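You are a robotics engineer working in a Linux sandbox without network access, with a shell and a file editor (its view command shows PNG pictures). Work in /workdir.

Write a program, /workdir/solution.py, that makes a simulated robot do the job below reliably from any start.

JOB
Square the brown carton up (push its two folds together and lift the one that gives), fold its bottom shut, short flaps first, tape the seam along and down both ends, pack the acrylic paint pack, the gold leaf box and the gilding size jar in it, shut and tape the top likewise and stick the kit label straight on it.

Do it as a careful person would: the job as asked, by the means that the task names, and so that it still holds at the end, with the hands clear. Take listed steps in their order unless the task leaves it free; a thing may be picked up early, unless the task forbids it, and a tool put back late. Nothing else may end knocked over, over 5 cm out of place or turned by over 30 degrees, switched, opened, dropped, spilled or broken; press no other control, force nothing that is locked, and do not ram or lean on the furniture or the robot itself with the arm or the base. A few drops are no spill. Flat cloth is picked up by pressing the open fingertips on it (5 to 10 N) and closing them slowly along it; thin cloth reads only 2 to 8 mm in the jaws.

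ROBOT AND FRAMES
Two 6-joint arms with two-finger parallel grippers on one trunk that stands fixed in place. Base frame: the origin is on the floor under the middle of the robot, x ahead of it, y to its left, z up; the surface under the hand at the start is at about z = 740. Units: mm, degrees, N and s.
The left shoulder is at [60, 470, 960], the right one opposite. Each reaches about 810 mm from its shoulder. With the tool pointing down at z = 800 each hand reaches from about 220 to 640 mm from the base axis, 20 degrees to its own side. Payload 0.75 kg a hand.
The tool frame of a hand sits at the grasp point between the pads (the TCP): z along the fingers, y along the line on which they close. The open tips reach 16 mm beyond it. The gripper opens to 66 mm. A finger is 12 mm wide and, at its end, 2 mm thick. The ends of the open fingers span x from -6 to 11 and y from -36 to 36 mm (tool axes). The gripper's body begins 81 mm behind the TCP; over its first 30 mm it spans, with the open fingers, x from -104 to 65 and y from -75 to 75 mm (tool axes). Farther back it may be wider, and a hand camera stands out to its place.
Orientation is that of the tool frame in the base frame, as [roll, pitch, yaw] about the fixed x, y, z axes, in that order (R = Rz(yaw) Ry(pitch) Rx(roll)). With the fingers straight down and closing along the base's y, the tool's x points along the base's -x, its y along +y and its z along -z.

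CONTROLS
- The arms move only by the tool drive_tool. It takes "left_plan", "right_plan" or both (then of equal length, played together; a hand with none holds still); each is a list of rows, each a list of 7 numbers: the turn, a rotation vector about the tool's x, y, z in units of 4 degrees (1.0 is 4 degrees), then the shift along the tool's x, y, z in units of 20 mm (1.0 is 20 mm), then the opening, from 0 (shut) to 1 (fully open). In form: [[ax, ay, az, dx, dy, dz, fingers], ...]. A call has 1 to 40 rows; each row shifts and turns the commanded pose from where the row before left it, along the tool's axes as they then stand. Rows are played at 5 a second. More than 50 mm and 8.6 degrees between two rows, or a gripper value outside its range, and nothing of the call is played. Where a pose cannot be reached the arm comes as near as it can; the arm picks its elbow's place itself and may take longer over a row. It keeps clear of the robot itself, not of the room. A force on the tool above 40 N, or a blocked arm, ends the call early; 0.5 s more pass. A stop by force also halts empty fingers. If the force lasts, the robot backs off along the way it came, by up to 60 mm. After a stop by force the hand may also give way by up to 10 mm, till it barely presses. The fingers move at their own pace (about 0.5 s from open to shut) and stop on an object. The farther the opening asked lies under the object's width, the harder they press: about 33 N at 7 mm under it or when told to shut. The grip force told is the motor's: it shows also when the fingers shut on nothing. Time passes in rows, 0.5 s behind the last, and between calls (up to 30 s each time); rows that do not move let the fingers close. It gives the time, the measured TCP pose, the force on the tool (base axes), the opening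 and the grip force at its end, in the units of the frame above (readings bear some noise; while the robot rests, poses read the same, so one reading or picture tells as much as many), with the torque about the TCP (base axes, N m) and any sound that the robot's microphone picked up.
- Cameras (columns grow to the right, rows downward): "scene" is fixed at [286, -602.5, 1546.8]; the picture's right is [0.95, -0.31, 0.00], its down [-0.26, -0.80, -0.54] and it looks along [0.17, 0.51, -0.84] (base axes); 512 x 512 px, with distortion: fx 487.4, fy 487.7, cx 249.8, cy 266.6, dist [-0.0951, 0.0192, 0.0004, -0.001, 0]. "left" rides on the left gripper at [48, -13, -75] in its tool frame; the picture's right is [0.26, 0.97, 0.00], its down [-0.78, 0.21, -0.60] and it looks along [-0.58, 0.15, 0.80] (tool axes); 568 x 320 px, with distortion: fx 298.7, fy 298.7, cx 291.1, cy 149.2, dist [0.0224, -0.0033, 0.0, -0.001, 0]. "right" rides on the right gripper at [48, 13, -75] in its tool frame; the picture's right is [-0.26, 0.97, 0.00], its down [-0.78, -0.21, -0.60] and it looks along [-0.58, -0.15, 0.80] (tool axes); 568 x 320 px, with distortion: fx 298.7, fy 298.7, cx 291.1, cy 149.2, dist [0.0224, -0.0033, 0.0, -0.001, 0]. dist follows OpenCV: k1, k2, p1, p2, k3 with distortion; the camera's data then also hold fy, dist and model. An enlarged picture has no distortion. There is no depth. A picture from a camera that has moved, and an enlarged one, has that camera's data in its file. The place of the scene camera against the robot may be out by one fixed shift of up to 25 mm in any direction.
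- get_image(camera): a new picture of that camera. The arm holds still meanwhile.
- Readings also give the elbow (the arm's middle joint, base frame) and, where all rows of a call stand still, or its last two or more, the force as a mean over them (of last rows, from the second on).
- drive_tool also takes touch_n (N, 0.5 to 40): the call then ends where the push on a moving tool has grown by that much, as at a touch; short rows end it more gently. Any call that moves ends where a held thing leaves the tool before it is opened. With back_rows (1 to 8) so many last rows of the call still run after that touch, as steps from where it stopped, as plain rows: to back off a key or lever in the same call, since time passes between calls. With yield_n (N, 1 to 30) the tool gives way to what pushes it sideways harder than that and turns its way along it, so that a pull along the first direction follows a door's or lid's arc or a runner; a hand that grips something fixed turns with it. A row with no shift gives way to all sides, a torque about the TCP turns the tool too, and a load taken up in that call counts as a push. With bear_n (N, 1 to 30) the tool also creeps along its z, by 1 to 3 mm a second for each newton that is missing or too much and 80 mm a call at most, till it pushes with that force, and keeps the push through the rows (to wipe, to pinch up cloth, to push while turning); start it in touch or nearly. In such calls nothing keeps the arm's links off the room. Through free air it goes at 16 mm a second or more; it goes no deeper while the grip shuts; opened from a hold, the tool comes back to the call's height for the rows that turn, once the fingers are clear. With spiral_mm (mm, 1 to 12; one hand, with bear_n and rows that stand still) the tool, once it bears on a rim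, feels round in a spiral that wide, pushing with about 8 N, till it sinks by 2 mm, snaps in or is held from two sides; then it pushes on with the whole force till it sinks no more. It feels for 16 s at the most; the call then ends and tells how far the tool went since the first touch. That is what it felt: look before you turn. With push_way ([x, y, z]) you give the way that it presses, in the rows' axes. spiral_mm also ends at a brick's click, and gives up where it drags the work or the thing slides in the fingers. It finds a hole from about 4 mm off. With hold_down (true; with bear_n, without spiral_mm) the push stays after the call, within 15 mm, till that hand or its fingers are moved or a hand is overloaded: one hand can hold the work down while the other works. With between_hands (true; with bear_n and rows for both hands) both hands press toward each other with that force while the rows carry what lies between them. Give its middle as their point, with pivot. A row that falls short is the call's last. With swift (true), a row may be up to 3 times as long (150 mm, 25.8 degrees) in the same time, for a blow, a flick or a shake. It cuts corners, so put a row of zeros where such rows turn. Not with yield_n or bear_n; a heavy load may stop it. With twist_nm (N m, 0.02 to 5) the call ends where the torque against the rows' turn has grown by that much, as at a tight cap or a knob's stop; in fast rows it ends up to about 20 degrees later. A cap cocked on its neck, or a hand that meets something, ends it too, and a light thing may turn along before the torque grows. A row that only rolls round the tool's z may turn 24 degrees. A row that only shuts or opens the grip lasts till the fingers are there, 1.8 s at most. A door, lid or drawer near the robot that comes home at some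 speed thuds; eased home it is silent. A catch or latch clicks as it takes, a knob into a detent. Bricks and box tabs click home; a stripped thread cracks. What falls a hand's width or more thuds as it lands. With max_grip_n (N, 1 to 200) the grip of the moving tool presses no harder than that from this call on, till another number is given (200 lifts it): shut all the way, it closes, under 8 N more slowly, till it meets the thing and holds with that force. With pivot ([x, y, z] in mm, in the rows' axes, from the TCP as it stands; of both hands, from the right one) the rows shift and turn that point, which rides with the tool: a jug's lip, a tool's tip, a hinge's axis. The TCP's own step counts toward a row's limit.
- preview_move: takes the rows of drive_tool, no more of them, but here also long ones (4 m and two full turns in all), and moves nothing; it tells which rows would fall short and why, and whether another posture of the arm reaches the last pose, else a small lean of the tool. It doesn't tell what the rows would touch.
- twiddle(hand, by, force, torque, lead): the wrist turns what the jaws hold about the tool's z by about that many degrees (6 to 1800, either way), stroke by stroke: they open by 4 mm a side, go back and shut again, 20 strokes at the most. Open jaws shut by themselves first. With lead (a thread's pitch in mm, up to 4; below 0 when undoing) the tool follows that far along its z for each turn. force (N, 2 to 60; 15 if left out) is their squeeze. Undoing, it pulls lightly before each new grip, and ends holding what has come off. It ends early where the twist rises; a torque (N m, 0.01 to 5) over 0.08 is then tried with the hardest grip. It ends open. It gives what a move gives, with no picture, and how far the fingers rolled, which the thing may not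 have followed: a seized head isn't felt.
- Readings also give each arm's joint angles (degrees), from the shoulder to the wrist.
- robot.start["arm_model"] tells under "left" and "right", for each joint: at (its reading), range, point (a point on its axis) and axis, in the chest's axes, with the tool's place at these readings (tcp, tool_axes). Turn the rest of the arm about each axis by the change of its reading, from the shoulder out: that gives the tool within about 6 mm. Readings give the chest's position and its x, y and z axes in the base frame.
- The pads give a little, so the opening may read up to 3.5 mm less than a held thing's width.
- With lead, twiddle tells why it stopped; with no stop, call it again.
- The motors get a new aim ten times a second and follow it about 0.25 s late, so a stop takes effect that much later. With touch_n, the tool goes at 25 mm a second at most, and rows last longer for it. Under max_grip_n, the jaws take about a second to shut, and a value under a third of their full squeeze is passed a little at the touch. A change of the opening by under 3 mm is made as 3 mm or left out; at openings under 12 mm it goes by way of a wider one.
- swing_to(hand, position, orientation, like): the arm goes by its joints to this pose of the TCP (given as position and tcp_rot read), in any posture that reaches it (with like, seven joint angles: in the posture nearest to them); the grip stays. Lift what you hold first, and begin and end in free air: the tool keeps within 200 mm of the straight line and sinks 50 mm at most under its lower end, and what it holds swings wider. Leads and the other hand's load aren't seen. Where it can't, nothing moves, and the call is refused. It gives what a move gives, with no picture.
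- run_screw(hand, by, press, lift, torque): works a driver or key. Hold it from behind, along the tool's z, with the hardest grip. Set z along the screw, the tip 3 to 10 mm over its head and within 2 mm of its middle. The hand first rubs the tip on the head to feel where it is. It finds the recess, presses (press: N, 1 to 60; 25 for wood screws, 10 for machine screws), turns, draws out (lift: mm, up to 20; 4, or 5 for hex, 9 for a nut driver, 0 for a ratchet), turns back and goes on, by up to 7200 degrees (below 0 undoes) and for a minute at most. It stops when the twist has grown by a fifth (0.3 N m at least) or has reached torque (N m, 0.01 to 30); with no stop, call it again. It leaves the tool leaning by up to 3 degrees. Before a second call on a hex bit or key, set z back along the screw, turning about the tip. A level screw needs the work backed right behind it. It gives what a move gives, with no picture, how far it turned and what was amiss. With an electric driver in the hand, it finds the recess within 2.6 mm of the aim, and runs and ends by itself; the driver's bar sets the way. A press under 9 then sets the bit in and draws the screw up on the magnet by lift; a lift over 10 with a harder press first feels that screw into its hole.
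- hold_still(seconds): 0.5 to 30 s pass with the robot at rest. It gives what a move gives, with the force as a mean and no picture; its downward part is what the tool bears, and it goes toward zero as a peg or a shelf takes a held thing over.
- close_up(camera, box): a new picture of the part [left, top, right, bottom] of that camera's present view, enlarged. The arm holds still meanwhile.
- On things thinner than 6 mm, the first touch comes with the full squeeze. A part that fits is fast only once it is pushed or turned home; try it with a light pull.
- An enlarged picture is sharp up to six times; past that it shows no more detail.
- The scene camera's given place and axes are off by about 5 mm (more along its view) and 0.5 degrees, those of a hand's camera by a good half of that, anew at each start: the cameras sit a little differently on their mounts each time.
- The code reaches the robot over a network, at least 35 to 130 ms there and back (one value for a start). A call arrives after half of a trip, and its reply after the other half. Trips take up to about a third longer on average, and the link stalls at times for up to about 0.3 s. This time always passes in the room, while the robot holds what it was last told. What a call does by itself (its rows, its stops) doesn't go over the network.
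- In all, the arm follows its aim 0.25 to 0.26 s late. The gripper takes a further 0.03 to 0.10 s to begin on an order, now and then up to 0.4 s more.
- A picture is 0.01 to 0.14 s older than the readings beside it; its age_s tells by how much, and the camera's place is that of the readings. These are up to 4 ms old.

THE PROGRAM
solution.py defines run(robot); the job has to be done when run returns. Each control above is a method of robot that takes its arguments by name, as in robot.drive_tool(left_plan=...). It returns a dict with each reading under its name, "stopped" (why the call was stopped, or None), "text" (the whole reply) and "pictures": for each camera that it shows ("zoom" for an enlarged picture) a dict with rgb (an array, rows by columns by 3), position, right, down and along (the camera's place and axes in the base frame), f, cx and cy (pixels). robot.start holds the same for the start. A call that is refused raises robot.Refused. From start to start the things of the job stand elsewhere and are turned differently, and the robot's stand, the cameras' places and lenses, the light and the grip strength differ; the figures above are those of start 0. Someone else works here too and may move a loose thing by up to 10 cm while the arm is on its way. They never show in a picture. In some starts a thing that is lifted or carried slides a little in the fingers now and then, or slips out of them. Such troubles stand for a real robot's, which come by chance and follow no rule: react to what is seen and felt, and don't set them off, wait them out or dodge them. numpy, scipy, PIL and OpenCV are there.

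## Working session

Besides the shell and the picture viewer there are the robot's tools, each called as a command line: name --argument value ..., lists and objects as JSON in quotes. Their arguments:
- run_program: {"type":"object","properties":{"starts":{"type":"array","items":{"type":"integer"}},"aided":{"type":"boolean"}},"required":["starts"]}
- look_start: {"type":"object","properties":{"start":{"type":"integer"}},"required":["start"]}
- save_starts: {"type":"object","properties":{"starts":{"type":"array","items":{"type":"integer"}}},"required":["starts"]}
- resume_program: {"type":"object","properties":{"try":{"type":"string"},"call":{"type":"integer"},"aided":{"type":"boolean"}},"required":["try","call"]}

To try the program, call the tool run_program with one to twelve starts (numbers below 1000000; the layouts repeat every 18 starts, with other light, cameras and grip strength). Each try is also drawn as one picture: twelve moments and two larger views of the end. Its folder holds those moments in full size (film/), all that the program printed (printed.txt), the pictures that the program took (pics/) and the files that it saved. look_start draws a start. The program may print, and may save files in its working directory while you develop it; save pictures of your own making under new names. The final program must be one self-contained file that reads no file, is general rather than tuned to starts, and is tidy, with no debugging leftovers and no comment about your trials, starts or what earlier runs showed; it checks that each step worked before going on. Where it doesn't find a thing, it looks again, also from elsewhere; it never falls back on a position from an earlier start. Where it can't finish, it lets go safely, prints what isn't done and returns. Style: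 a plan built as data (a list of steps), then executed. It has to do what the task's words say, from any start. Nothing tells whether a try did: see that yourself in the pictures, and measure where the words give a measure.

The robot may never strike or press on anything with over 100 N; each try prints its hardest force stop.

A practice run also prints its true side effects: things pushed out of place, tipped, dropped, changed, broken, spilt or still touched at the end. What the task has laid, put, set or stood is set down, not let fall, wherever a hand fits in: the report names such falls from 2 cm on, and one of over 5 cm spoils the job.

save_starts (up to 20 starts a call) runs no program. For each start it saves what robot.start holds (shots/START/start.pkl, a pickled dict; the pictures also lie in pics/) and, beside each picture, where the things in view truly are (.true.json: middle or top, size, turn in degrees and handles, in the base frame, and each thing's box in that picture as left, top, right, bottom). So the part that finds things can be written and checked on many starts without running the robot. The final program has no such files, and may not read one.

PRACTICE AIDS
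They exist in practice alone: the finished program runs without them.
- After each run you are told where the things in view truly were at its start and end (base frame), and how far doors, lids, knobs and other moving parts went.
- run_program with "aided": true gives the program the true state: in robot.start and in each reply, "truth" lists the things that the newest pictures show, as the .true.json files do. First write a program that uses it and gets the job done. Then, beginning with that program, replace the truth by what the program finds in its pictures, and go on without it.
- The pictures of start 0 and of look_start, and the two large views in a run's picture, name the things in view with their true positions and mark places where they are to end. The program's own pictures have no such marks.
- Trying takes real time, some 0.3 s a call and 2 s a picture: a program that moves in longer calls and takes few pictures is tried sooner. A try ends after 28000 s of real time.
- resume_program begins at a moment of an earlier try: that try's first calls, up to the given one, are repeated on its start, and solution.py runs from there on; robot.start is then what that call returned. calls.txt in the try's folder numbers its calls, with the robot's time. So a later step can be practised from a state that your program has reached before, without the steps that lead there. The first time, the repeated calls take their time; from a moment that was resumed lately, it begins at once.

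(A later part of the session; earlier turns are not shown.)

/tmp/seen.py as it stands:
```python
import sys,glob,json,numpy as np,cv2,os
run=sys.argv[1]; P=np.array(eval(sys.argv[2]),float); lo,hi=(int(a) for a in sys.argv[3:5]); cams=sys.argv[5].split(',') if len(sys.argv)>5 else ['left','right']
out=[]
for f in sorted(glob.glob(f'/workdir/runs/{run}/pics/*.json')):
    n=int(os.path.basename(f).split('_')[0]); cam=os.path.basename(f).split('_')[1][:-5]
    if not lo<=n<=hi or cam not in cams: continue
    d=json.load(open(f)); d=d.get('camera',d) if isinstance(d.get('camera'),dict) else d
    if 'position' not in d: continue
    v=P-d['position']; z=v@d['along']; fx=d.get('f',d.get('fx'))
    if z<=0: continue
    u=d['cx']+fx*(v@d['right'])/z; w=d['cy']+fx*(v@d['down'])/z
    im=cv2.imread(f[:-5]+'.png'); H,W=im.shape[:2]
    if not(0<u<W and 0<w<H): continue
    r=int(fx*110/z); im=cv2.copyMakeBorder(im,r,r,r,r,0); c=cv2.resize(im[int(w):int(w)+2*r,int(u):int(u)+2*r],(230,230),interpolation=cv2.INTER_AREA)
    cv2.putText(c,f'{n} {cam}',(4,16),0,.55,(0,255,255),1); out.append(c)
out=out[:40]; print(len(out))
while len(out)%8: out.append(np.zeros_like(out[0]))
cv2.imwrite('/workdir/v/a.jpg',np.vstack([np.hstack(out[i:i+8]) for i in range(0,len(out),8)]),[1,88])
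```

View /workdir/runs/118_start3009/look_0098_find.jpg

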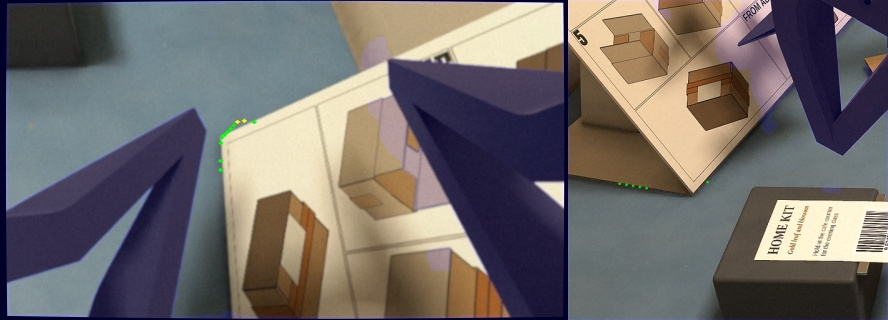

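View /workdir/v/a.jpg

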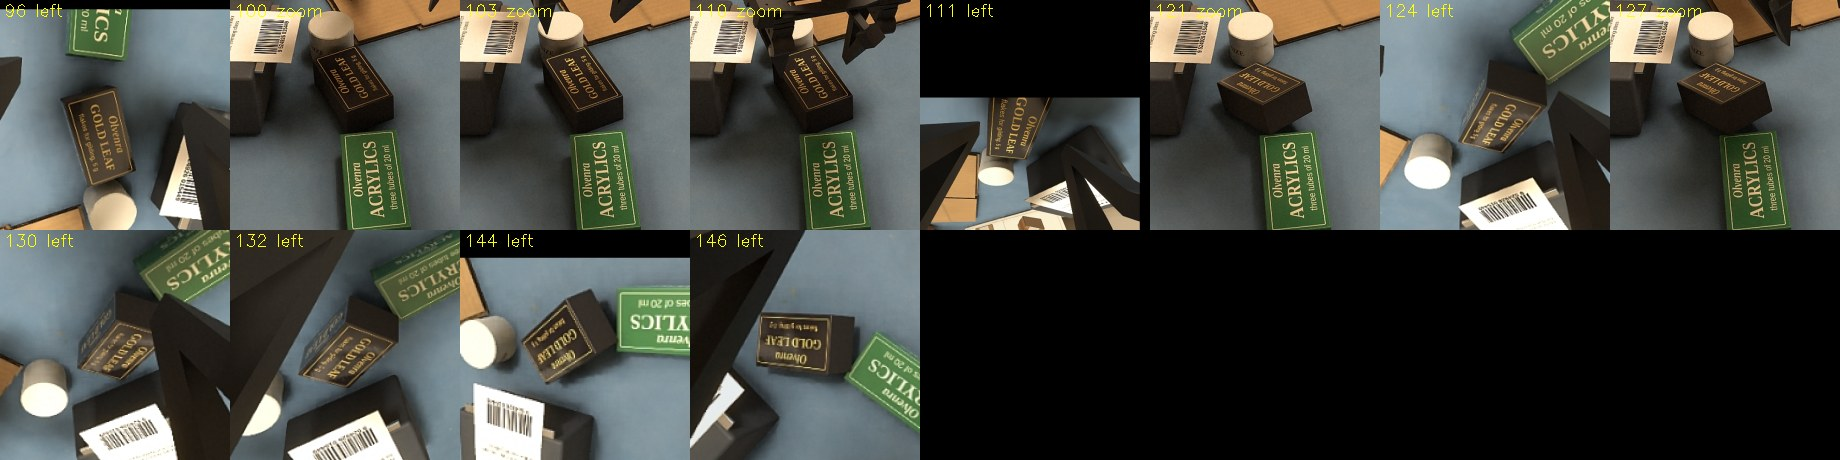

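```bash
cd /workdir; sed -i 's/r=int(fx\*110\/z)/r=int(fx*float(os.environ.get("R",110))\/z)/' /tmp/seen.py; R=190 python /tmp/seen.py 118_start3016 '(633,-491,789)' 520 700 left,right,zoom,scene; cp v/a.jpg v/b.jpg; R=190 python /tmp/seen.py 118_start3014 '(392,-543,767)' 500 700 left,right,zoom,scene; python - <<'P'
import cv2,numpy as np
a,b=cv2.imread('/workdir/v/b.jpg'),cv2.imread('/workdir/v/a.jpg')
cv2.imwrite('/workdir/v/a.jpg',np.vstack([a,b]))
P
sed -n 64,86p src/dev_log.py | cut -c1-330; cat src/off.py | cut -c1-240
```

```text
17
14
def enc(v):
    if isinstance(v,(Carton,Thing)): return ('@',type(v).__name__,{k:enc(x) for k,x in v.__dict__.items()})
    if isinstance(v,Box): return ('@','Box',v._asdict())
    if isinstance(v,list): return [enc(x) for x in v]
    return v
def dec(v):
    if isinstance(v,tuple) and v and isinstance(v[0],str) and v[0]=='@': return globals()[v[1]](**{k:dec(x) for k,x in v[2].items() if k!='spot'})
    if isinstance(v,list): return [dec(x) for x in v]
    return v
def cameras(E): return [E.fixed,*E.hands.values()]
def state(job):
    arms={a.name:{k:(v.__dict__ if k=='load' else v) for k,v in a.__dict__.items()} for a in job.rig.arms}
    return dict(n=NCALL[0],arms=arms,scene={k:enc(v) for k,v in job.scene.__dict__.items()},cams=[(c.error,c.mount,c.table_tone) for c in cameras(job.eyes)],truth=TRUTH,gauge=GAUGE[0])
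def save_state(job,name): pickle.dump(state(job),open(name,'wb'))
def load_state(job,name):
    S=pickle.load(open(name,'rb')); NCALL[0]=S['n']; TRUTH.update(S['truth']); GAUGE[0]=S['gauge']
    for a in job.rig.arms:
        for k,v in S['arms'][a.name].items(): setattr(a,k,Load(**v) if k=='load' else v)
        if 'trimmed_at' not in S['arms'][a.name]: a.trimmed_at=a.row[:6].copy()
    for k,v in S['scene'].items(): setattr(job.scene,k,dec(v))
    for a,b in zip(job.scene.items,Scene().items): a.across=b.across
    for c,v in zip(cameras(job.eyes),S['cams']): c.error,c.mount,c.table_tone=v
GAUGE=[np.eye(4)]; FRESH={}
"""offline vision helpers"""
import sys,glob,copy
for f in ['s1_geom.py','s2_arm.py','s3_world.py']+sorted(glob.glob('/workdir/src/s4_*.py'))+['dev_common.py']: exec(compile(open(f if f[0]=='/' else '/workdir/src/'+f).read(),f,'exec'))
class Fake:
    class Refused(Exception): pass
    def __init__(s,start): s.start=start
def load(run,calibrated=False):
    D=pickle.load(open(glob.glob(f'/workdir/runs/{run}*/rec.pkl')[0],'rb')); rig=Rig(Fake(D['start'])); E=Eyes(rig,Scene())
    cams={'scene':E.fixed,**{a.name:c for a,c in E.hands.items()}}; P=[]
    def setcal(v):
        rows=v[12:].reshape(5,6).copy(); E.fixed.error=rows[0]
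        for i,(a,c) in enumerate(E.hands.items()): a.offsets,c.error=rows[1+i],rows[3+i]
    for r in D['rec']:
        if r['tag'] not in('start','first','cal'): setcal(D['values'])
        c=cams[r['cam']]
        if c.arm: c.arm.read=r['read']
        p=Picture(c,r['shot'],r['body']); p.tag=r['tag']; p.shot=r['shot']; P.append(p)
    if not calibrated: setcal(D['values']*0)
    E.setcal=setcal
    return E,P,D
def sheet(ims,cols,name='a'):
    w=max(i.shape[1] for i in ims); rows=[]
    for i in range(0,len(ims),cols):
        r=ims[i:i+cols]; c=np.zeros((max(x.shape[0] for x in r),w*cols,3),np.uint8)
        for j,x in enumerate(r): c[:x.shape[0],j*w:j*w+x.shape[1]]=x
        rows.append(c)
    cv2.imwrite(f'/workdir/v/{name}.jpg',np.vstack(rows),[1,90])
def free_camera(p,boxes):
    """the picture's own camera correction against the boxes"""
    keep=p.camera.error.copy()
    def sk(v): p.camera.error=keep+v; return boxes
    r=fit([p],sk,vec(30,30,30,5,5,5),(25,14,8,5,3,3),ROBOT_BOXES); sk(r.values); pose=p.pose; p.camera.error=keep
    return pose,r
def dec(v):
    if isinstance(v,tuple) and v and isinstance(v[0],str) and v[0]=='@': return globals()[v[1]](**{k:dec(x) for k,x in v[2].items() if v[1]=='Box' or k in globals()[v[1]].__dataclass_fields__})
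    if isinstance(v,list): return [dec(x) for x in v]
    return v
def replay(run,ck=1):
    """eyes with the checkpoint's state, and a loader for recorded pictures"""
    d=f'/workdir/runs/{run}'; rig=Rig(Fake(pickle.load(open(d+'/start.pkl','rb')))); E=Eyes(rig,Scene()); S=pickle.load(open(f'{d}/ck{ck:02d}.pkl','rb'))
    for a in rig.arms: a.offsets=S['arms'][a.name]['offsets']
    for k,v in S['scene'].items(): setattr(E.scene,k,dec(v))
    cams={'scene':E.fixed,**{a.name:c for a,c in E.hands.items()}}
    for c,v in zip(cams.values(),S['cams']): c.error,c.mount,c.table_tone=v
    def pics(lo,hi):
        out=[]
        for f in sorted(glob.glob(d+'/p[0-9]*.pkl')):
            n=int(f[-8:-4])
            if lo<=n<=hi:
                r=pickle.load(open(f,'rb')); c=cams[r['cam']]
                if c.arm: c.arm.read=r['read']
                p=Picture(c,r['shot'],r['body']); p.shot=r['shot']; p.n=n; out.append(p)
        return out
    return E,pics,S
```

View /workdir/v/a.jpg

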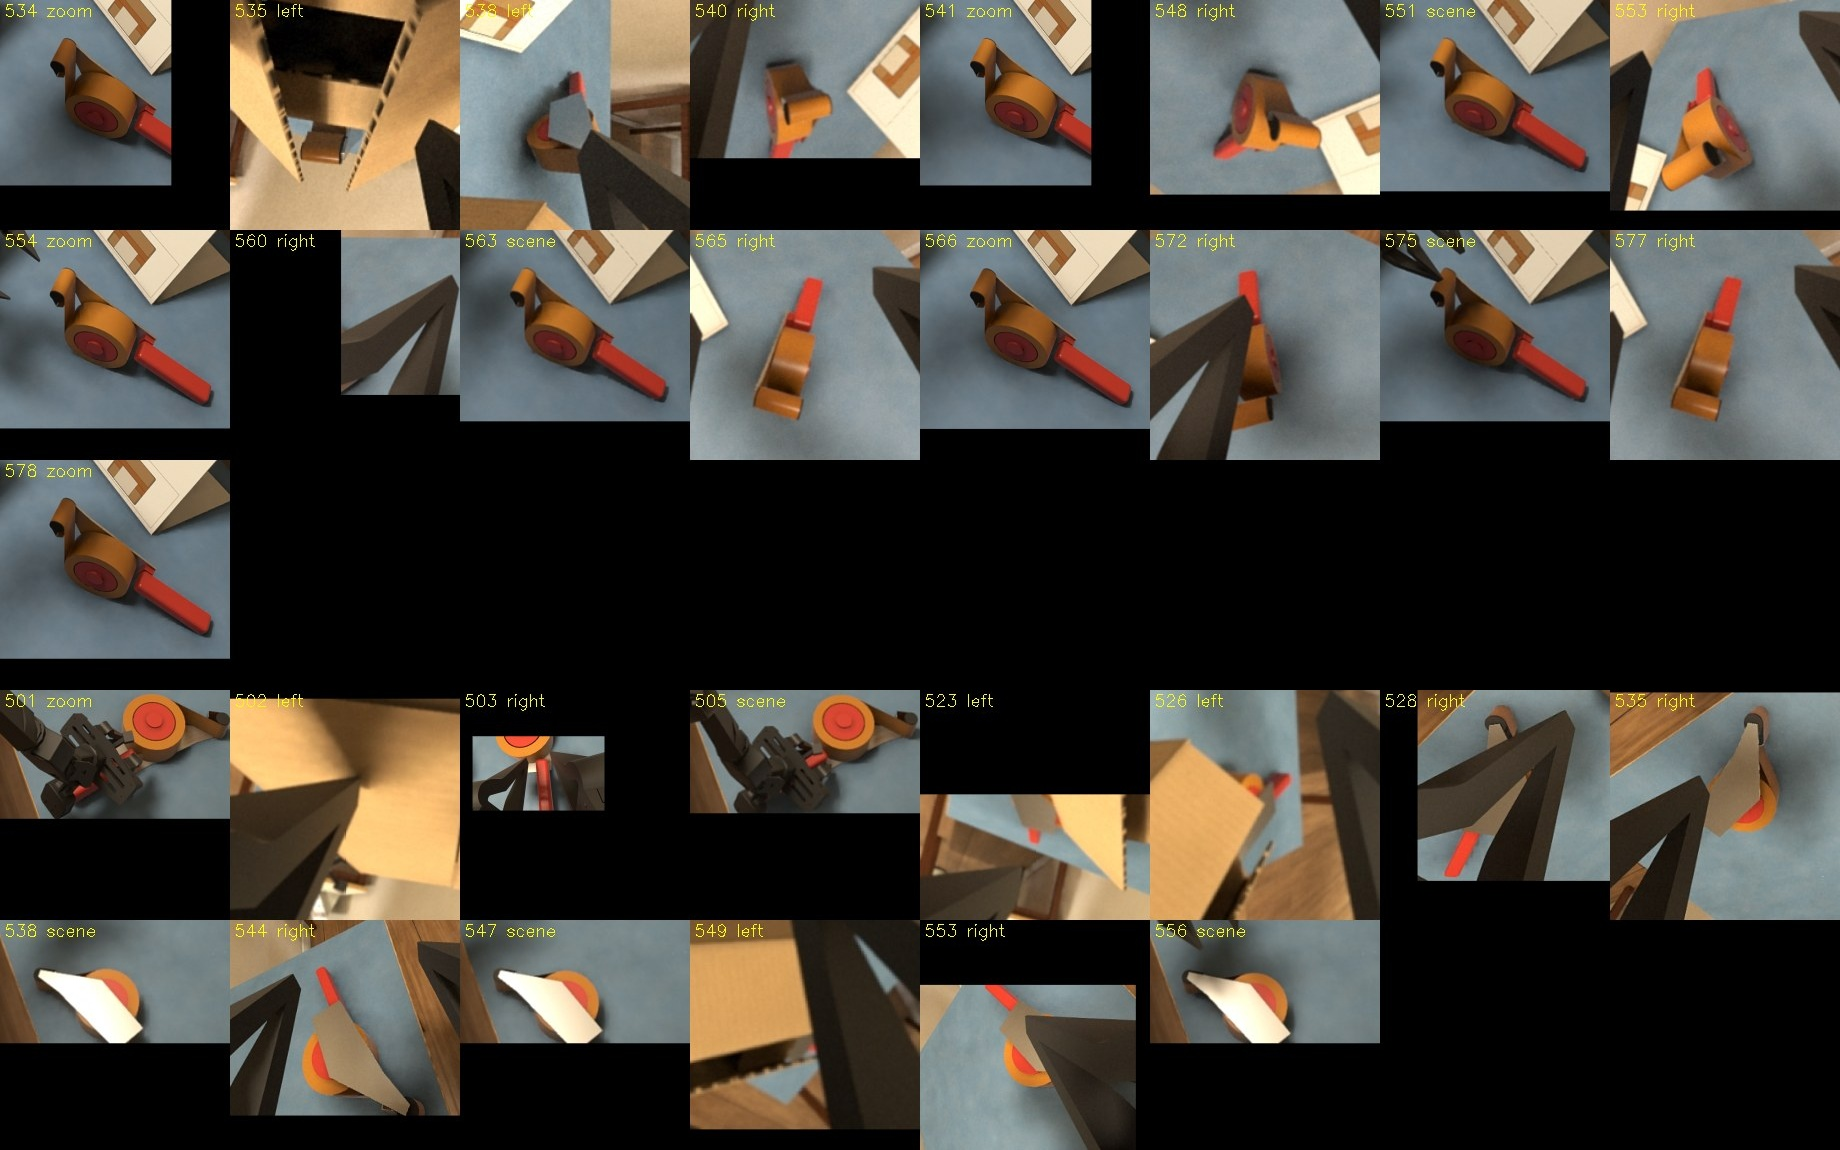

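```bash
cd /workdir; cat src/s4_1pic.py
```

```text
# ---------------------------------------------------------------------------- pictures

# Ranges of warmth (red over blue), greenness and lightness: logarithms, less the table's.
COLOURS = {"table": ((-1, .2), (-.11, .11), (-1.1, .35)),
           "card": ((.66, 4), (-.15, .7), (-1.7, 2)),
           "green": ((-1, .8), (.11, 2), (-3, 2)),
           "glossy": ((-1, 4), (-2, 2), (-5, 4)),
           "pale": ((-1, .72), (-.12, .12), (-.6, 3)),
           "white": ((-1, .56), (-.12, .12), (-.1, 3)),
           "red": ((.4, 4), (-2, -.2), (-3, 2)),
           "orange": ((1.2, 4), (-.2, 2), (-3, 2))}
COLOUR_BLUR = np.float32((.12, .06, .2))
TONES = np.array([(1, 0, -1), (-.5, 1, -.5), (0, 1, 0)], np.float32)


def tones_of(rgb):
    """Warmth, greenness and lightness; a red that is cut off is estimated from green and blue."""
    logs = np.log(cv2.GaussianBlur(rgb.astype(np.float32), (0, 0), .8) + 6)
    red, green, blue = np.moveaxis(logs, -1, 0)
    red[:] = np.where(rgb[..., 0] < 250, red, np.maximum(red, green + .6 * (green - blue)))
    return logs @ TONES.T


class Camera:
    def __init__(self, name, arm, shot):
        self.name, self.arm = name, arm
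        self.error = np.zeros(6)        # shift and turn from where it is said to be
        self.mount = np.eye(4) if arm is None else invert(arm.hand(arm.read)) @ said_pose(shot)
        tones = tones_of(shot["rgb"]).reshape(-1, 3)
        lit = tones[tones[:, 2] > np.percentile(tones[:, 2], 30)]
        self.table_tone = np.median(lit[lit[:, 0] < np.percentile(lit[:, 0], 3) + .15], 0)


def said_pose(shot):
    pose = shift(*shot["position"])
    axes = np.transpose([shot["right"], shot["down"], shot["along"]])
    pose[:3, :3] = Rotation.from_matrix(axes).as_matrix()
    return pose


class Picture:
    """A picture without distortion, in which the robot's own body counts as hidden."""

    def __init__(self, camera, shot, body):
        self.camera, self.said = camera, said_pose(shot)
        self.read = camera.arm.read.copy() if camera.arm else None
        self.lens = np.array([(shot["f"], 0, shot["cx"]),
                              (0, shot.get("fy", shot["f"]), shot["cy"]), (0, 0, 1)])
        straighten = partial(cv2.undistort, cameraMatrix=self.lens,
                             distCoeffs=vec(*shot.get("dist", [0] * 5)))
        self.tones = tones_of(straighten(shot["rgb"])) - camera.table_tone
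        self.masks = {}
        shown = np.ones(self.tones.shape[:2], np.uint8)
        for x, y, z, radius in place_balls(invert(self.pose), body):
            if z > radius + 15:
                size = shot["f"] * (radius + 4 + z / 60) * math.hypot(x, y, z) / z ** 2
                cv2.circle(shown, self.pixels(vec(x, y, z)).round().astype(int), int(size), 0, -1)
        unlike_robot = ("table", "card", "green") + ("white",) * bool(camera.arm)
        coloured, gaudy = (sum(self.mask(colour) / 255 for colour in colours)
                           for colours in (unlike_robot, ("red", "orange")))
        shown |= (coloured > .5) & (self.tones[..., 2] > -.8) | (gaudy > .9)
        shown = cv2.morphologyEx(shown, cv2.MORPH_CLOSE, np.ones((5, 5), np.uint8))
        shown &= straighten(np.full_like(shown, 255)) // 255
        self.shown = 255 * cv2.erode(shown, np.ones((5, 5), np.uint8), borderValue=0)

    @property
    def pose(self):
        arm = self.camera.arm
        said = arm.hand(self.read + arm.offsets) @ self.camera.mount if arm else self.said
        return said @ nudge(self.camera.error)

    def pixels(self, points):
        """Where points, given in the camera's frame, show."""
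        return (points / np.maximum(points[..., 2:], 1)) @ self.lens[:2].T

    def mask(self, colour):
        """For each pixel, from 0 to 255, how surely it has that colour."""
        if colour not in self.masks:
            low, high = np.float32(COLOURS[colour]).T
            within = np.minimum(self.tones - low, high - self.tones) / COLOUR_BLUR
            most = 255 if colour == "table" else 255 - self.mask("table")
            self.masks[colour] = np.rint(np.clip(.5 + within.min(-1), 0, 1) * most).astype(np.uint8)
        return self.masks[colour]

    def sample(self, layer, points):
        """Values of a layer at rows of points, given in the camera's frame; a mask's are from 0 to 1."""
        values = cv2.remap(layer, self.pixels(points).astype(np.float32), None, cv2.INTER_LINEAR)
        return values / np.float32(255) if layer.dtype == np.uint8 else values

    def values(self, layer, points):
        """A layer's value at each of the points; NaN where it is hidden."""
        rows = place(invert(self.pose), points.reshape(-1, 3)).reshape(len(points), -1, 3)
        shown = (self.sample(self.shown, rows) > .9) & (rows[..., 2] > 20)
        return np.where(shown, self.sample(layer, rows), np.nan).reshape(points.shape[:-1])

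    def shares(self, colour, points):
        return self.values(self.mask(colour), points)

    def warmth(self, points):
        return self.values(self.tones[..., 0].copy(), points)

    def find_edges(self, colour, points, normals, reach):
        """Along each normal: how far away the colour ends, if it ends there, and if that shows."""
        def line(offsets):
            return points[:, None] + offsets[..., None] * normals[:, None]

        steps, window = np.linspace(-reach, reach, 41), np.linspace(-4, 4, 17)
        pixel = points[:, 2:] / self.lens[0, 0]
        shown = self.sample(self.shown, line(steps))
        sure = self.sample(self.mask(colour), line(steps))
        offsets = steps[np.cumsum((sure - .5) * shown, 1).argmax(1)]
        for _ in range(2):
            near = line(offsets[:, None] + pixel * window)
            tones = self.sample(self.tones, near) * (1, 1.5, .3)
            outer = tones[:, -3:].mean(1)
            step = tones[:, :3].mean(1) - outer
            mix = np.einsum("nij,nj->ni", tones - outer[:, None], step / (step ** 2).sum(1)[:, None].clip(1e-3))
            offsets = offsets + (mix.clip(0, 1).mean(1) - .5) * 8.5 * pixel[:, 0]
        sure = self.sample(self.mask(colour), near)
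        found = (sure[:, :4].mean(1) - sure[:, -4:].mean(1) > .4) & (self.sample(self.shown, near).min(1) > .9)
        return offsets, found, shown[:, 20] > .9


# ---------------------------------------------------------------------------- outlines

SURE, PLAIN = .62, .76      # share of an outline that must match, and that leaves no need to look on
ENDLESS_TABLE = box_between((-5e3, -5e3, TABLE - 20), (5e3, 5e3, TABLE), "table")
# The surround for a thing whose colours stand out against any background.
BACKDROP = [Box(shift(*side * axis), np.full(3, 15e3), "table") for axis in np.eye(3) for side in (2e4, -2e4)]


def stretched(box):
    """The matrix that stretches the unit box to this one."""
    return box.pose * np.r_[box.half, 1]


@cache
def unit_prism(is_round):
    """Face normals, and first and last points of the edges, of the unit box or cylinder."""
    sides = 24 if is_round else 4
    angles = np.arange(sides) * 360 / sides
    ring = np.c_[cos(angles), sin(angles), np.zeros(sides)]
    corners = place(rot_z(180 / sides), ring) / cos(180 / sides)
    following = np.roll(corners, 1, 0)
    return (np.vstack([ring, Z, -Z]), np.vstack([corners + Z, corners - Z, corners - Z]),
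            np.vstack([following + Z, following - Z, corners + Z]))


def first_hits(boxes, eye, points):
    """For the rays from the eye through the points: the box met first (or -1), and how far on."""
    depths = []
    for box in boxes:
        faces, inward = unit_prism(box.is_round)[0], invert(stretched(box))
        start = place(inward, eye)
        rates = (place(inward, points) - start) @ faces.T + 1e-12
        crossings = (1 - faces @ start) / rates
        enter = np.where(rates < 0, crossings, -np.inf).max(1)
        leave = np.where(rates > 0, crossings, np.inf).min(1)
        depths.append(np.where((enter < leave) & (enter > 0), enter, np.inf))
    return np.where(np.isfinite(np.min(depths, 0)), np.argmin(depths, 0), -1), np.min(depths, 0)


class Outline(NamedTuple):
    """Spots at which a colour ends, each fixed on one of the boxes."""
    owners: np.ndarray
    spots: np.ndarray
    normals: np.ndarray
    colours: np.ndarray

    def on(self, boxes):
        frames = np.array([stretched(box) for box in boxes])[self.owners]
        return np.einsum("nij,nj->ni", frames[:, :3, :3], self.spots) + origin(frames)

    def only(self, keep):
        return Outline(*(column[keep] for column in self))


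def outline_of(boxes, eye, width, others, spacing=8):
    """The outline as seen from the eye, where the colour and its surround are `width` wide.

    Only the table among the other boxes counts as a surround, and no other colour may lie behind.
    """
    columns = []
    for index, box in enumerate(boxes):
        _, firsts, lasts = unit_prism(box.is_round)
        runs = (lasts - firsts) * box.half
        counts = np.round(np.linalg.norm(runs, axis=1) / spacing + .4 * box.is_round).astype(int)
        edges = np.repeat(np.arange(len(runs)), counts)
        shares = (np.arange(len(edges)) - (np.cumsum(counts) - counts)[edges] + .5) / counts[edges]
        spots = firsts[edges] + shares[:, None] * (lasts - firsts)[edges]
        points = place(stretched(box), spots)
        normals = unit(np.cross(runs[edges] @ box.pose[:3, :3].T, points - eye))
        normals *= np.sign(((points - origin(box.pose)) * normals).sum(1))[:, None]
        columns.append((np.full(len(edges), index), spots, normals, np.full(len(edges), box.colour)))
    outline = Outline(*map(np.concatenate, zip(*columns)))
    outline = outline.only(outline.colours != "")
    colours = np.array([box.colour for box in boxes + others] + [""])
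    for offset in (.3, -.5, width / 2, width, -width / 2):
        hits, depths = first_hits(boxes + others, eye, outline.on(boxes) + offset * outline.normals)
        own, same = (hits >= 0) & (hits < len(boxes)), colours[hits] == outline.colours
        surround = (colours[hits] == "table") | own & ~same & (depths > .97)
        outline = outline.only(own & same if offset < 0 else surround)
    behind, _ = first_hits(others, eye, outline.on(boxes) - width / 2 * outline.normals)
    return outline.only(np.isin(colours[len(boxes):][behind], ("", "table")))


class Fit(NamedTuple):
    values: np.ndarray
    matched: int        # spots of the outline that were found where they should be
    shown: int          # spots that were in view
    doubt: float        # of the first two values

    @property
    def share(self):
        return (self.matched + 2) / (self.shown + 4)

    @property
    def score(self):
        return 2 * self.matched - self.shown

    @property
    def sure(self):
        return self.share > SURE and self.doubt < 2.2

    @property
    def plain(self):
        return self.share > PLAIN and self.doubt < 1.3


def fit(pictures, sketch, spread, reaches, others):
    """Values for which the boxes of `sketch(values)` match their outlines in the pictures.

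    `spread` says how far each value may be expected to lie from zero.
    """
    free, values = np.flatnonzero(spread), np.zeros(len(spread))
    for reach in reaches:
        trials = []
        for change in [*np.eye(len(spread))[free] * .1, 0]:
            trials.append((sketch(values + change), [invert(picture.pose) for picture in pictures]))
        boxes = trials[-1][0]
        slopes, offsets, shown = [np.zeros((0, len(free)))], [[]], 0
        for i, picture in enumerate(pictures):
            outline = outline_of(boxes, origin(picture.pose), max(reach, 4), others)
            for colour in set(outline.colours):
                own = outline.only(outline.colours == colour)
                points = np.array([place(views[i], own.on(varied)) for varied, views in trials])
                normals = own.normals @ picture.pose[:3, :3]
                offset, found, visible = picture.find_edges(colour, points[-1], normals, reach)
                slopes.append(((points[:-1] - points[-1]) * normals).sum(-1).T[found] * 10)
                offsets.append(offset[found])
                shown += visible.sum()
        slopes, offsets = np.vstack(slopes), np.concatenate(offsets)
        step, misses = np.zeros(len(free)), offsets
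        for scale in np.geomspace(reach, max(reach / 4, 1), 8):
            weights = 1 / (1 + (misses / scale) ** 2) ** 2 / max(reach, 3) ** 2
            doubts = np.linalg.inv((slopes.T * weights) @ slopes + np.diag(spread[free] ** -2.0))
            step = doubts @ ((slopes.T * weights) @ offsets - values[free] / spread[free] ** 2)
            misses = offsets - slopes @ step
        values[free] += step
    return Fit(values, int((np.abs(misses) < 3).sum()), int(shown),
               math.sqrt(np.linalg.norm(doubts[:2, :2], 2)))


class Silhouette:
    """Where pictures show card or bare table round a point, in front of nothing but the table."""
    STEP = 6.0

    def __init__(self, pictures, point, radius, table, *others):
        xs, ys = (np.arange(8 - half, half - 8, self.STEP) for half in table.half[:2])
        self.grid = place(table.pose, np.stack(np.meshgrid(xs, ys, table.half[2]), -1)[:, :, 0])
        self.views = []
        for picture in pictures:
            eye = origin(picture.pose)
            card, bare = (picture.shares(colour, self.grid) > .8 for colour in ("card", "table"))
            near = np.linalg.norm(np.cross(unit(self.grid - eye), point - eye), axis=-1) < radius
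            counts = (card | bare) & near
            counts[counts] = first_hits([table, *others], eye, self.grid[counts])[0] == 0
            self.views.append((eye, counts, card[counts]))

    def misfit(self, boxes):
        """The area, in square mm, in which boxes of card disagree with it; slivers do not count."""
        area = 0
        for eye, counts, card in self.views:
            wrong = np.zeros(counts.shape, np.uint8)
            wrong[counts] = (first_hits(boxes, eye, self.grid[counts])[0] >= 0) != card
            area += cv2.erode(wrong, np.ones((3, 3), np.uint8)).sum() * self.STEP ** 2
        return area


def search(pictures, boxes, others, low, high, turns, grain, count=4):
    """The likeliest motions along the table that bring the boxes onto their outlines.

    The first box's middle is tried between `low` and `high`, turned by up to `turns` either way.
    """
    pivot = origin(boxes[0].pose)
    spots = np.stack(np.meshgrid(*(np.arange(a, b + 1, grain) for a, b in zip(low, high)), pivot[2:]), -1)
    spots = spots.reshape(-1, 3)
    spots = spots[gaps(as_balls(spots[:, None]), [box for box in others if box.colour != "table"]) > 12]
    patches = spots[:, None] + grain * np.array([NOWHERE, X, -X, Y, -Y])
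    shares = np.array([picture.shares(boxes[0].colour, patches) for picture in pictures])
    visible = np.isfinite(shares).any(-1)
    likely = ((shares > .5).sum(-1) > 1).sum(0) > visible.sum(0) * .5
    spots, visible = spots[likely], visible[:, likely]
    if not len(spots):
        return []
    radius = max(np.linalg.norm(box.dots(1e3)[:, :2] - pivot[:2], axis=1).max() for box in boxes)
    angles = np.linspace(-turns, turns, 1 + 2 * math.ceil(math.radians(turns) * radius / grain))
    cells, scores = np.unique(spots // 150, axis=0, return_inverse=True)[1], np.zeros((len(angles), len(spots)))
    for (i, angle), cell in itertools.product(enumerate(angles), set(cells)):
        group = spots[cells == cell]
        turned = [box.moved(shift(*group.mean(0)) @ rot_z(angle) @ shift(*-pivot)) for box in boxes]
        contrasts = [np.zeros((len(group), 0))]
        for picture in itertools.compress(pictures, visible[:, cells == cell].any(1)):
            outline = outline_of(turned, origin(picture.pose), 2 * grain, [ENDLESS_TABLE], 2 * grain)
            for colour in set(outline.colours):
                own = outline.only(outline.colours == colour)
                points = own.on(turned) + (group - group.mean(0))[:, None]
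                contrasts.append(picture.shares(colour, points - grain * own.normals)
                                 - picture.shares(colour, points + grain * own.normals))
        contrasts = np.hstack(contrasts)
        scores[i, cells == cell] = np.nansum(contrasts, 1) / (np.isfinite(contrasts).sum(1) + 15)
    motions = []
    while len(motions) < count and scores.max() > .15:
        i, j = np.unravel_index(scores.argmax(), scores.shape)
        motions.append(shift(*spots[j]) @ rot_z(angles[i]) @ shift(*-pivot))
        scores[np.ix_(np.abs(angles - angles[i]) < 25, np.linalg.norm(spots - spots[j], axis=1) < 3 * grain)] = 0
    return motions
```

```bash
cd /workdir; ls; wc -l src/*.py solution.py; cat src/s6_main.py; cat src/final.sh; cat src/build.sh
```

```text
__pycache__
dev
pics
runs
shots
solution.py
src
start0
v
    66 src/dev_common.py
   182 src/dev_log.py
    65 src/dry.py
    54 src/off.py
   196 src/s1_geom.py
   507 src/s2_arm.py
   280 src/s3_world.py
   329 src/s4_1pic.py
   311 src/s4_2eyes.py
  1190 src/s5_steps.py
   154 src/s6_main.py
  2967 solution.py
  6301 total
# ---------------------------------------------------------------------------- checks

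def seen_carton(job, all_round=False):
    job.eyes.find(job.scene.carton, all_round)
    return job.scene.carton


def is_squared(carton):
    return abs(carton.shear - 90) < 13


def lies_ready(job):
    carton = seen_carton(job)
    return is_squared(carton) or erecting_move(job, carton).spare > 0


def is_open(job):
    return seen_carton(job).shear >= GAPING


def is_square(job):
    return is_squared(seen_carton(job))


def is_set(job, standing, work):
    carton = seen_carton(job)
    return carton.stands == standing and work(job, carton).spare > 0


def stands_for_sealing(job):
    return is_set(job, True, sealing_move)


def is_turned(job):
    return is_set(job, False, standing_move) or job.scene.carton.stands_on_bottom


def is_top_up(job):
    return is_set(job, True, packing_move) and job.scene.carton.stands_on_bottom


def flaps_within(job, walls, least, most, all_round=False):
    angles = seen_carton(job, all_round).flaps[0, list(walls)]
    return least < angles.min() and angles.max() < most


def is_shut(job):
    """Whether all flaps are down; a hand that holds them has to bear on both sides of the seam."""
    if not flaps_within(job, range(4), 70, 100):
        return False
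    _, across, up = place(invert(top_of(job.scene.carton)), origin(job.left.pose))
    return job.left.is_free or (abs(across) < 19 and 0 < up < 20)


def is_taped(job):
    seen_carton(job)
    return not job.holds_flaps and tape_shows(job) and is_shut(job)


def gun_is_back(job):
    return job.held is None and job.scene.gun.name not in job.homes


def is_packed(job, index):
    seen_carton(job)
    item = job.scene.items[index]
    return item.slot is not None and item_shows(job, item)


def is_labelled(job):
    seen_carton(job)
    skew = label_skew(job)
    return skew is not None and abs(skew) < 10


def hands_are_clear(job):
    return all(gaps(arm.body(), job.scene.boxes()) > 20 for arm in job.rig.arms)


# ---------------------------------------------------------------------------- the plan

class Step(NamedTuple):
    name: str
    do: Callable
    check: Callable
    anchor: bool = False    # after a setback, the work goes on from the last anchor


def sealing(end):
    return [Step(f"fold the short {end} flaps", fold_short_flaps,
                 partial(flaps_within, walls=(LEFT, RIGHT), least=55, most=100, all_round=True)),
            Step(f"fold the long {end} flaps", fold_long_flaps, is_shut),
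            Step(f"tape the {end}", tape_seam, is_taped),
            Step("have the tape gun back in its place", return_gun, gun_is_back, anchor=True)]


def spreading(kind, walls):
    return Step(f"spread the {kind} flaps", partial(spread_flaps, walls=walls),
                partial(flaps_within, walls=walls, least=-90, most=-12))


PLAN = [
    Step("find the things", lambda job: job.eyes.survey(), lambda job: not job.scene.unseen, anchor=True),
    Step("lay the flat carton ready", lay_carton_ready, lies_ready, anchor=True),
    Step("push its folds together and lift the one that gives", open_carton, is_open),
    Step("square the carton up", square_carton, is_square),
    Step("stand it bottom up", partial(set_carton, standing=True, places=sealing_places, work=sealing_move),
         stands_for_sealing, anchor=True),
    *sealing("bottom"),
    Step("lay it on its side", partial(set_carton, standing=False, places=turning_places, work=standing_move),
         is_turned, anchor=True),
    Step("stand it top up", partial(set_carton, standing=True, places=packing_places, work=packing_move),
         is_top_up),
    spreading("long", (NEAR, FAR)),
    spreading("short", (LEFT, RIGHT)),
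    *(Step(f"pack the {item.name}", partial(pack_item, index=index), partial(is_packed, index=index))
      for index, item in enumerate(Scene().items)),
    Step("draw it over for taping", tow_to_sealing, stands_for_sealing, anchor=True),
    *sealing("top"),
    Step("make room for the label", make_room_for_label, partial(is_set, standing=True, work=label_move),
         anchor=True),
    Step("stick the label on", stick_label, is_labelled),
    Step("take the hands clear", clear_hands, hands_are_clear, anchor=True),
]
MOST_RETRIES = 5


def work_through(job, plan):
    """Carry out the steps, going back after setbacks; returns those that are not done."""
    index, begun, retries = 0, 0, [0] * len(plan)
    while index < len(plan):
        step, job.retries = plan[index], retries[index]
        try:
            if index >= begun or not step.check(job):
                begun = max(begun, index + 1)
                step.do(job)
                require(step.check(job), "it has not worked")
            index += 1
        except (Trouble, ValueError) as trouble:
            print(f"Setback at '{step.name}': {trouble}")
            with suppress(Trouble, ValueError):
                job.let_go()
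            retries[index] += 1
            if retries[index] > MOST_RETRIES or job.held:
                break
            while index and not plan[index].anchor:
                index -= 1
    return plan[index:]


def run(robot):
    job = Job(robot)
    for step in work_through(job, PLAN):
        print("Not done:", step.name)
#!/bin/bash
cd /workdir/src; cat s1_geom.py s2_arm.py s3_world.py s4_1pic.py s4_2eyes.py s5_steps.py s6_main.py > ../solution.py
python - <<'P'
import ast,re,collections
src=open('/workdir/solution.py').read(); t=ast.parse(src)
words=collections.Counter(re.findall(r'[A-Za-z_]\w*',src))
names=set()
for n in ast.walk(t):
    if isinstance(n,(ast.FunctionDef,ast.ClassDef)): names.add(n.name)
    elif isinstance(n,ast.Name) and isinstance(n.ctx,ast.Store): names.add(n.id)
    elif isinstance(n,ast.alias): names.add(n.asname or n.name)
    elif isinstance(n,ast.arg): names.add(n.arg)
    elif isinstance(n,ast.Attribute) and isinstance(n.ctx,ast.Store): names.add(n.attr)
print('lines',src.count('\n'),'longest',max(map(len,src.splitlines())),'once:',sorted(n for n in names if words[n]==1))
P
#!/bin/bash
# build.sh 'json cfg' extra files...
cd /workdir/src; echo "$1" > cfg.json; shift
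cat s1_geom.py s2_arm.py s3_world.py s4_*.py s5_*.py s6_main.py dev_common.py dev_log.py "$@" > ../solution.py
python -m py_compile ../solution.py
python - <<'P'
import json,pickle
c=json.load(open('cfg.json'))
if c.get('from'): print('resume',c['from'],pickle.load(open(f"/workdir/runs/{c['from']}/ck{c['first']:02d}.pkl",'rb'))['n'])
P
```

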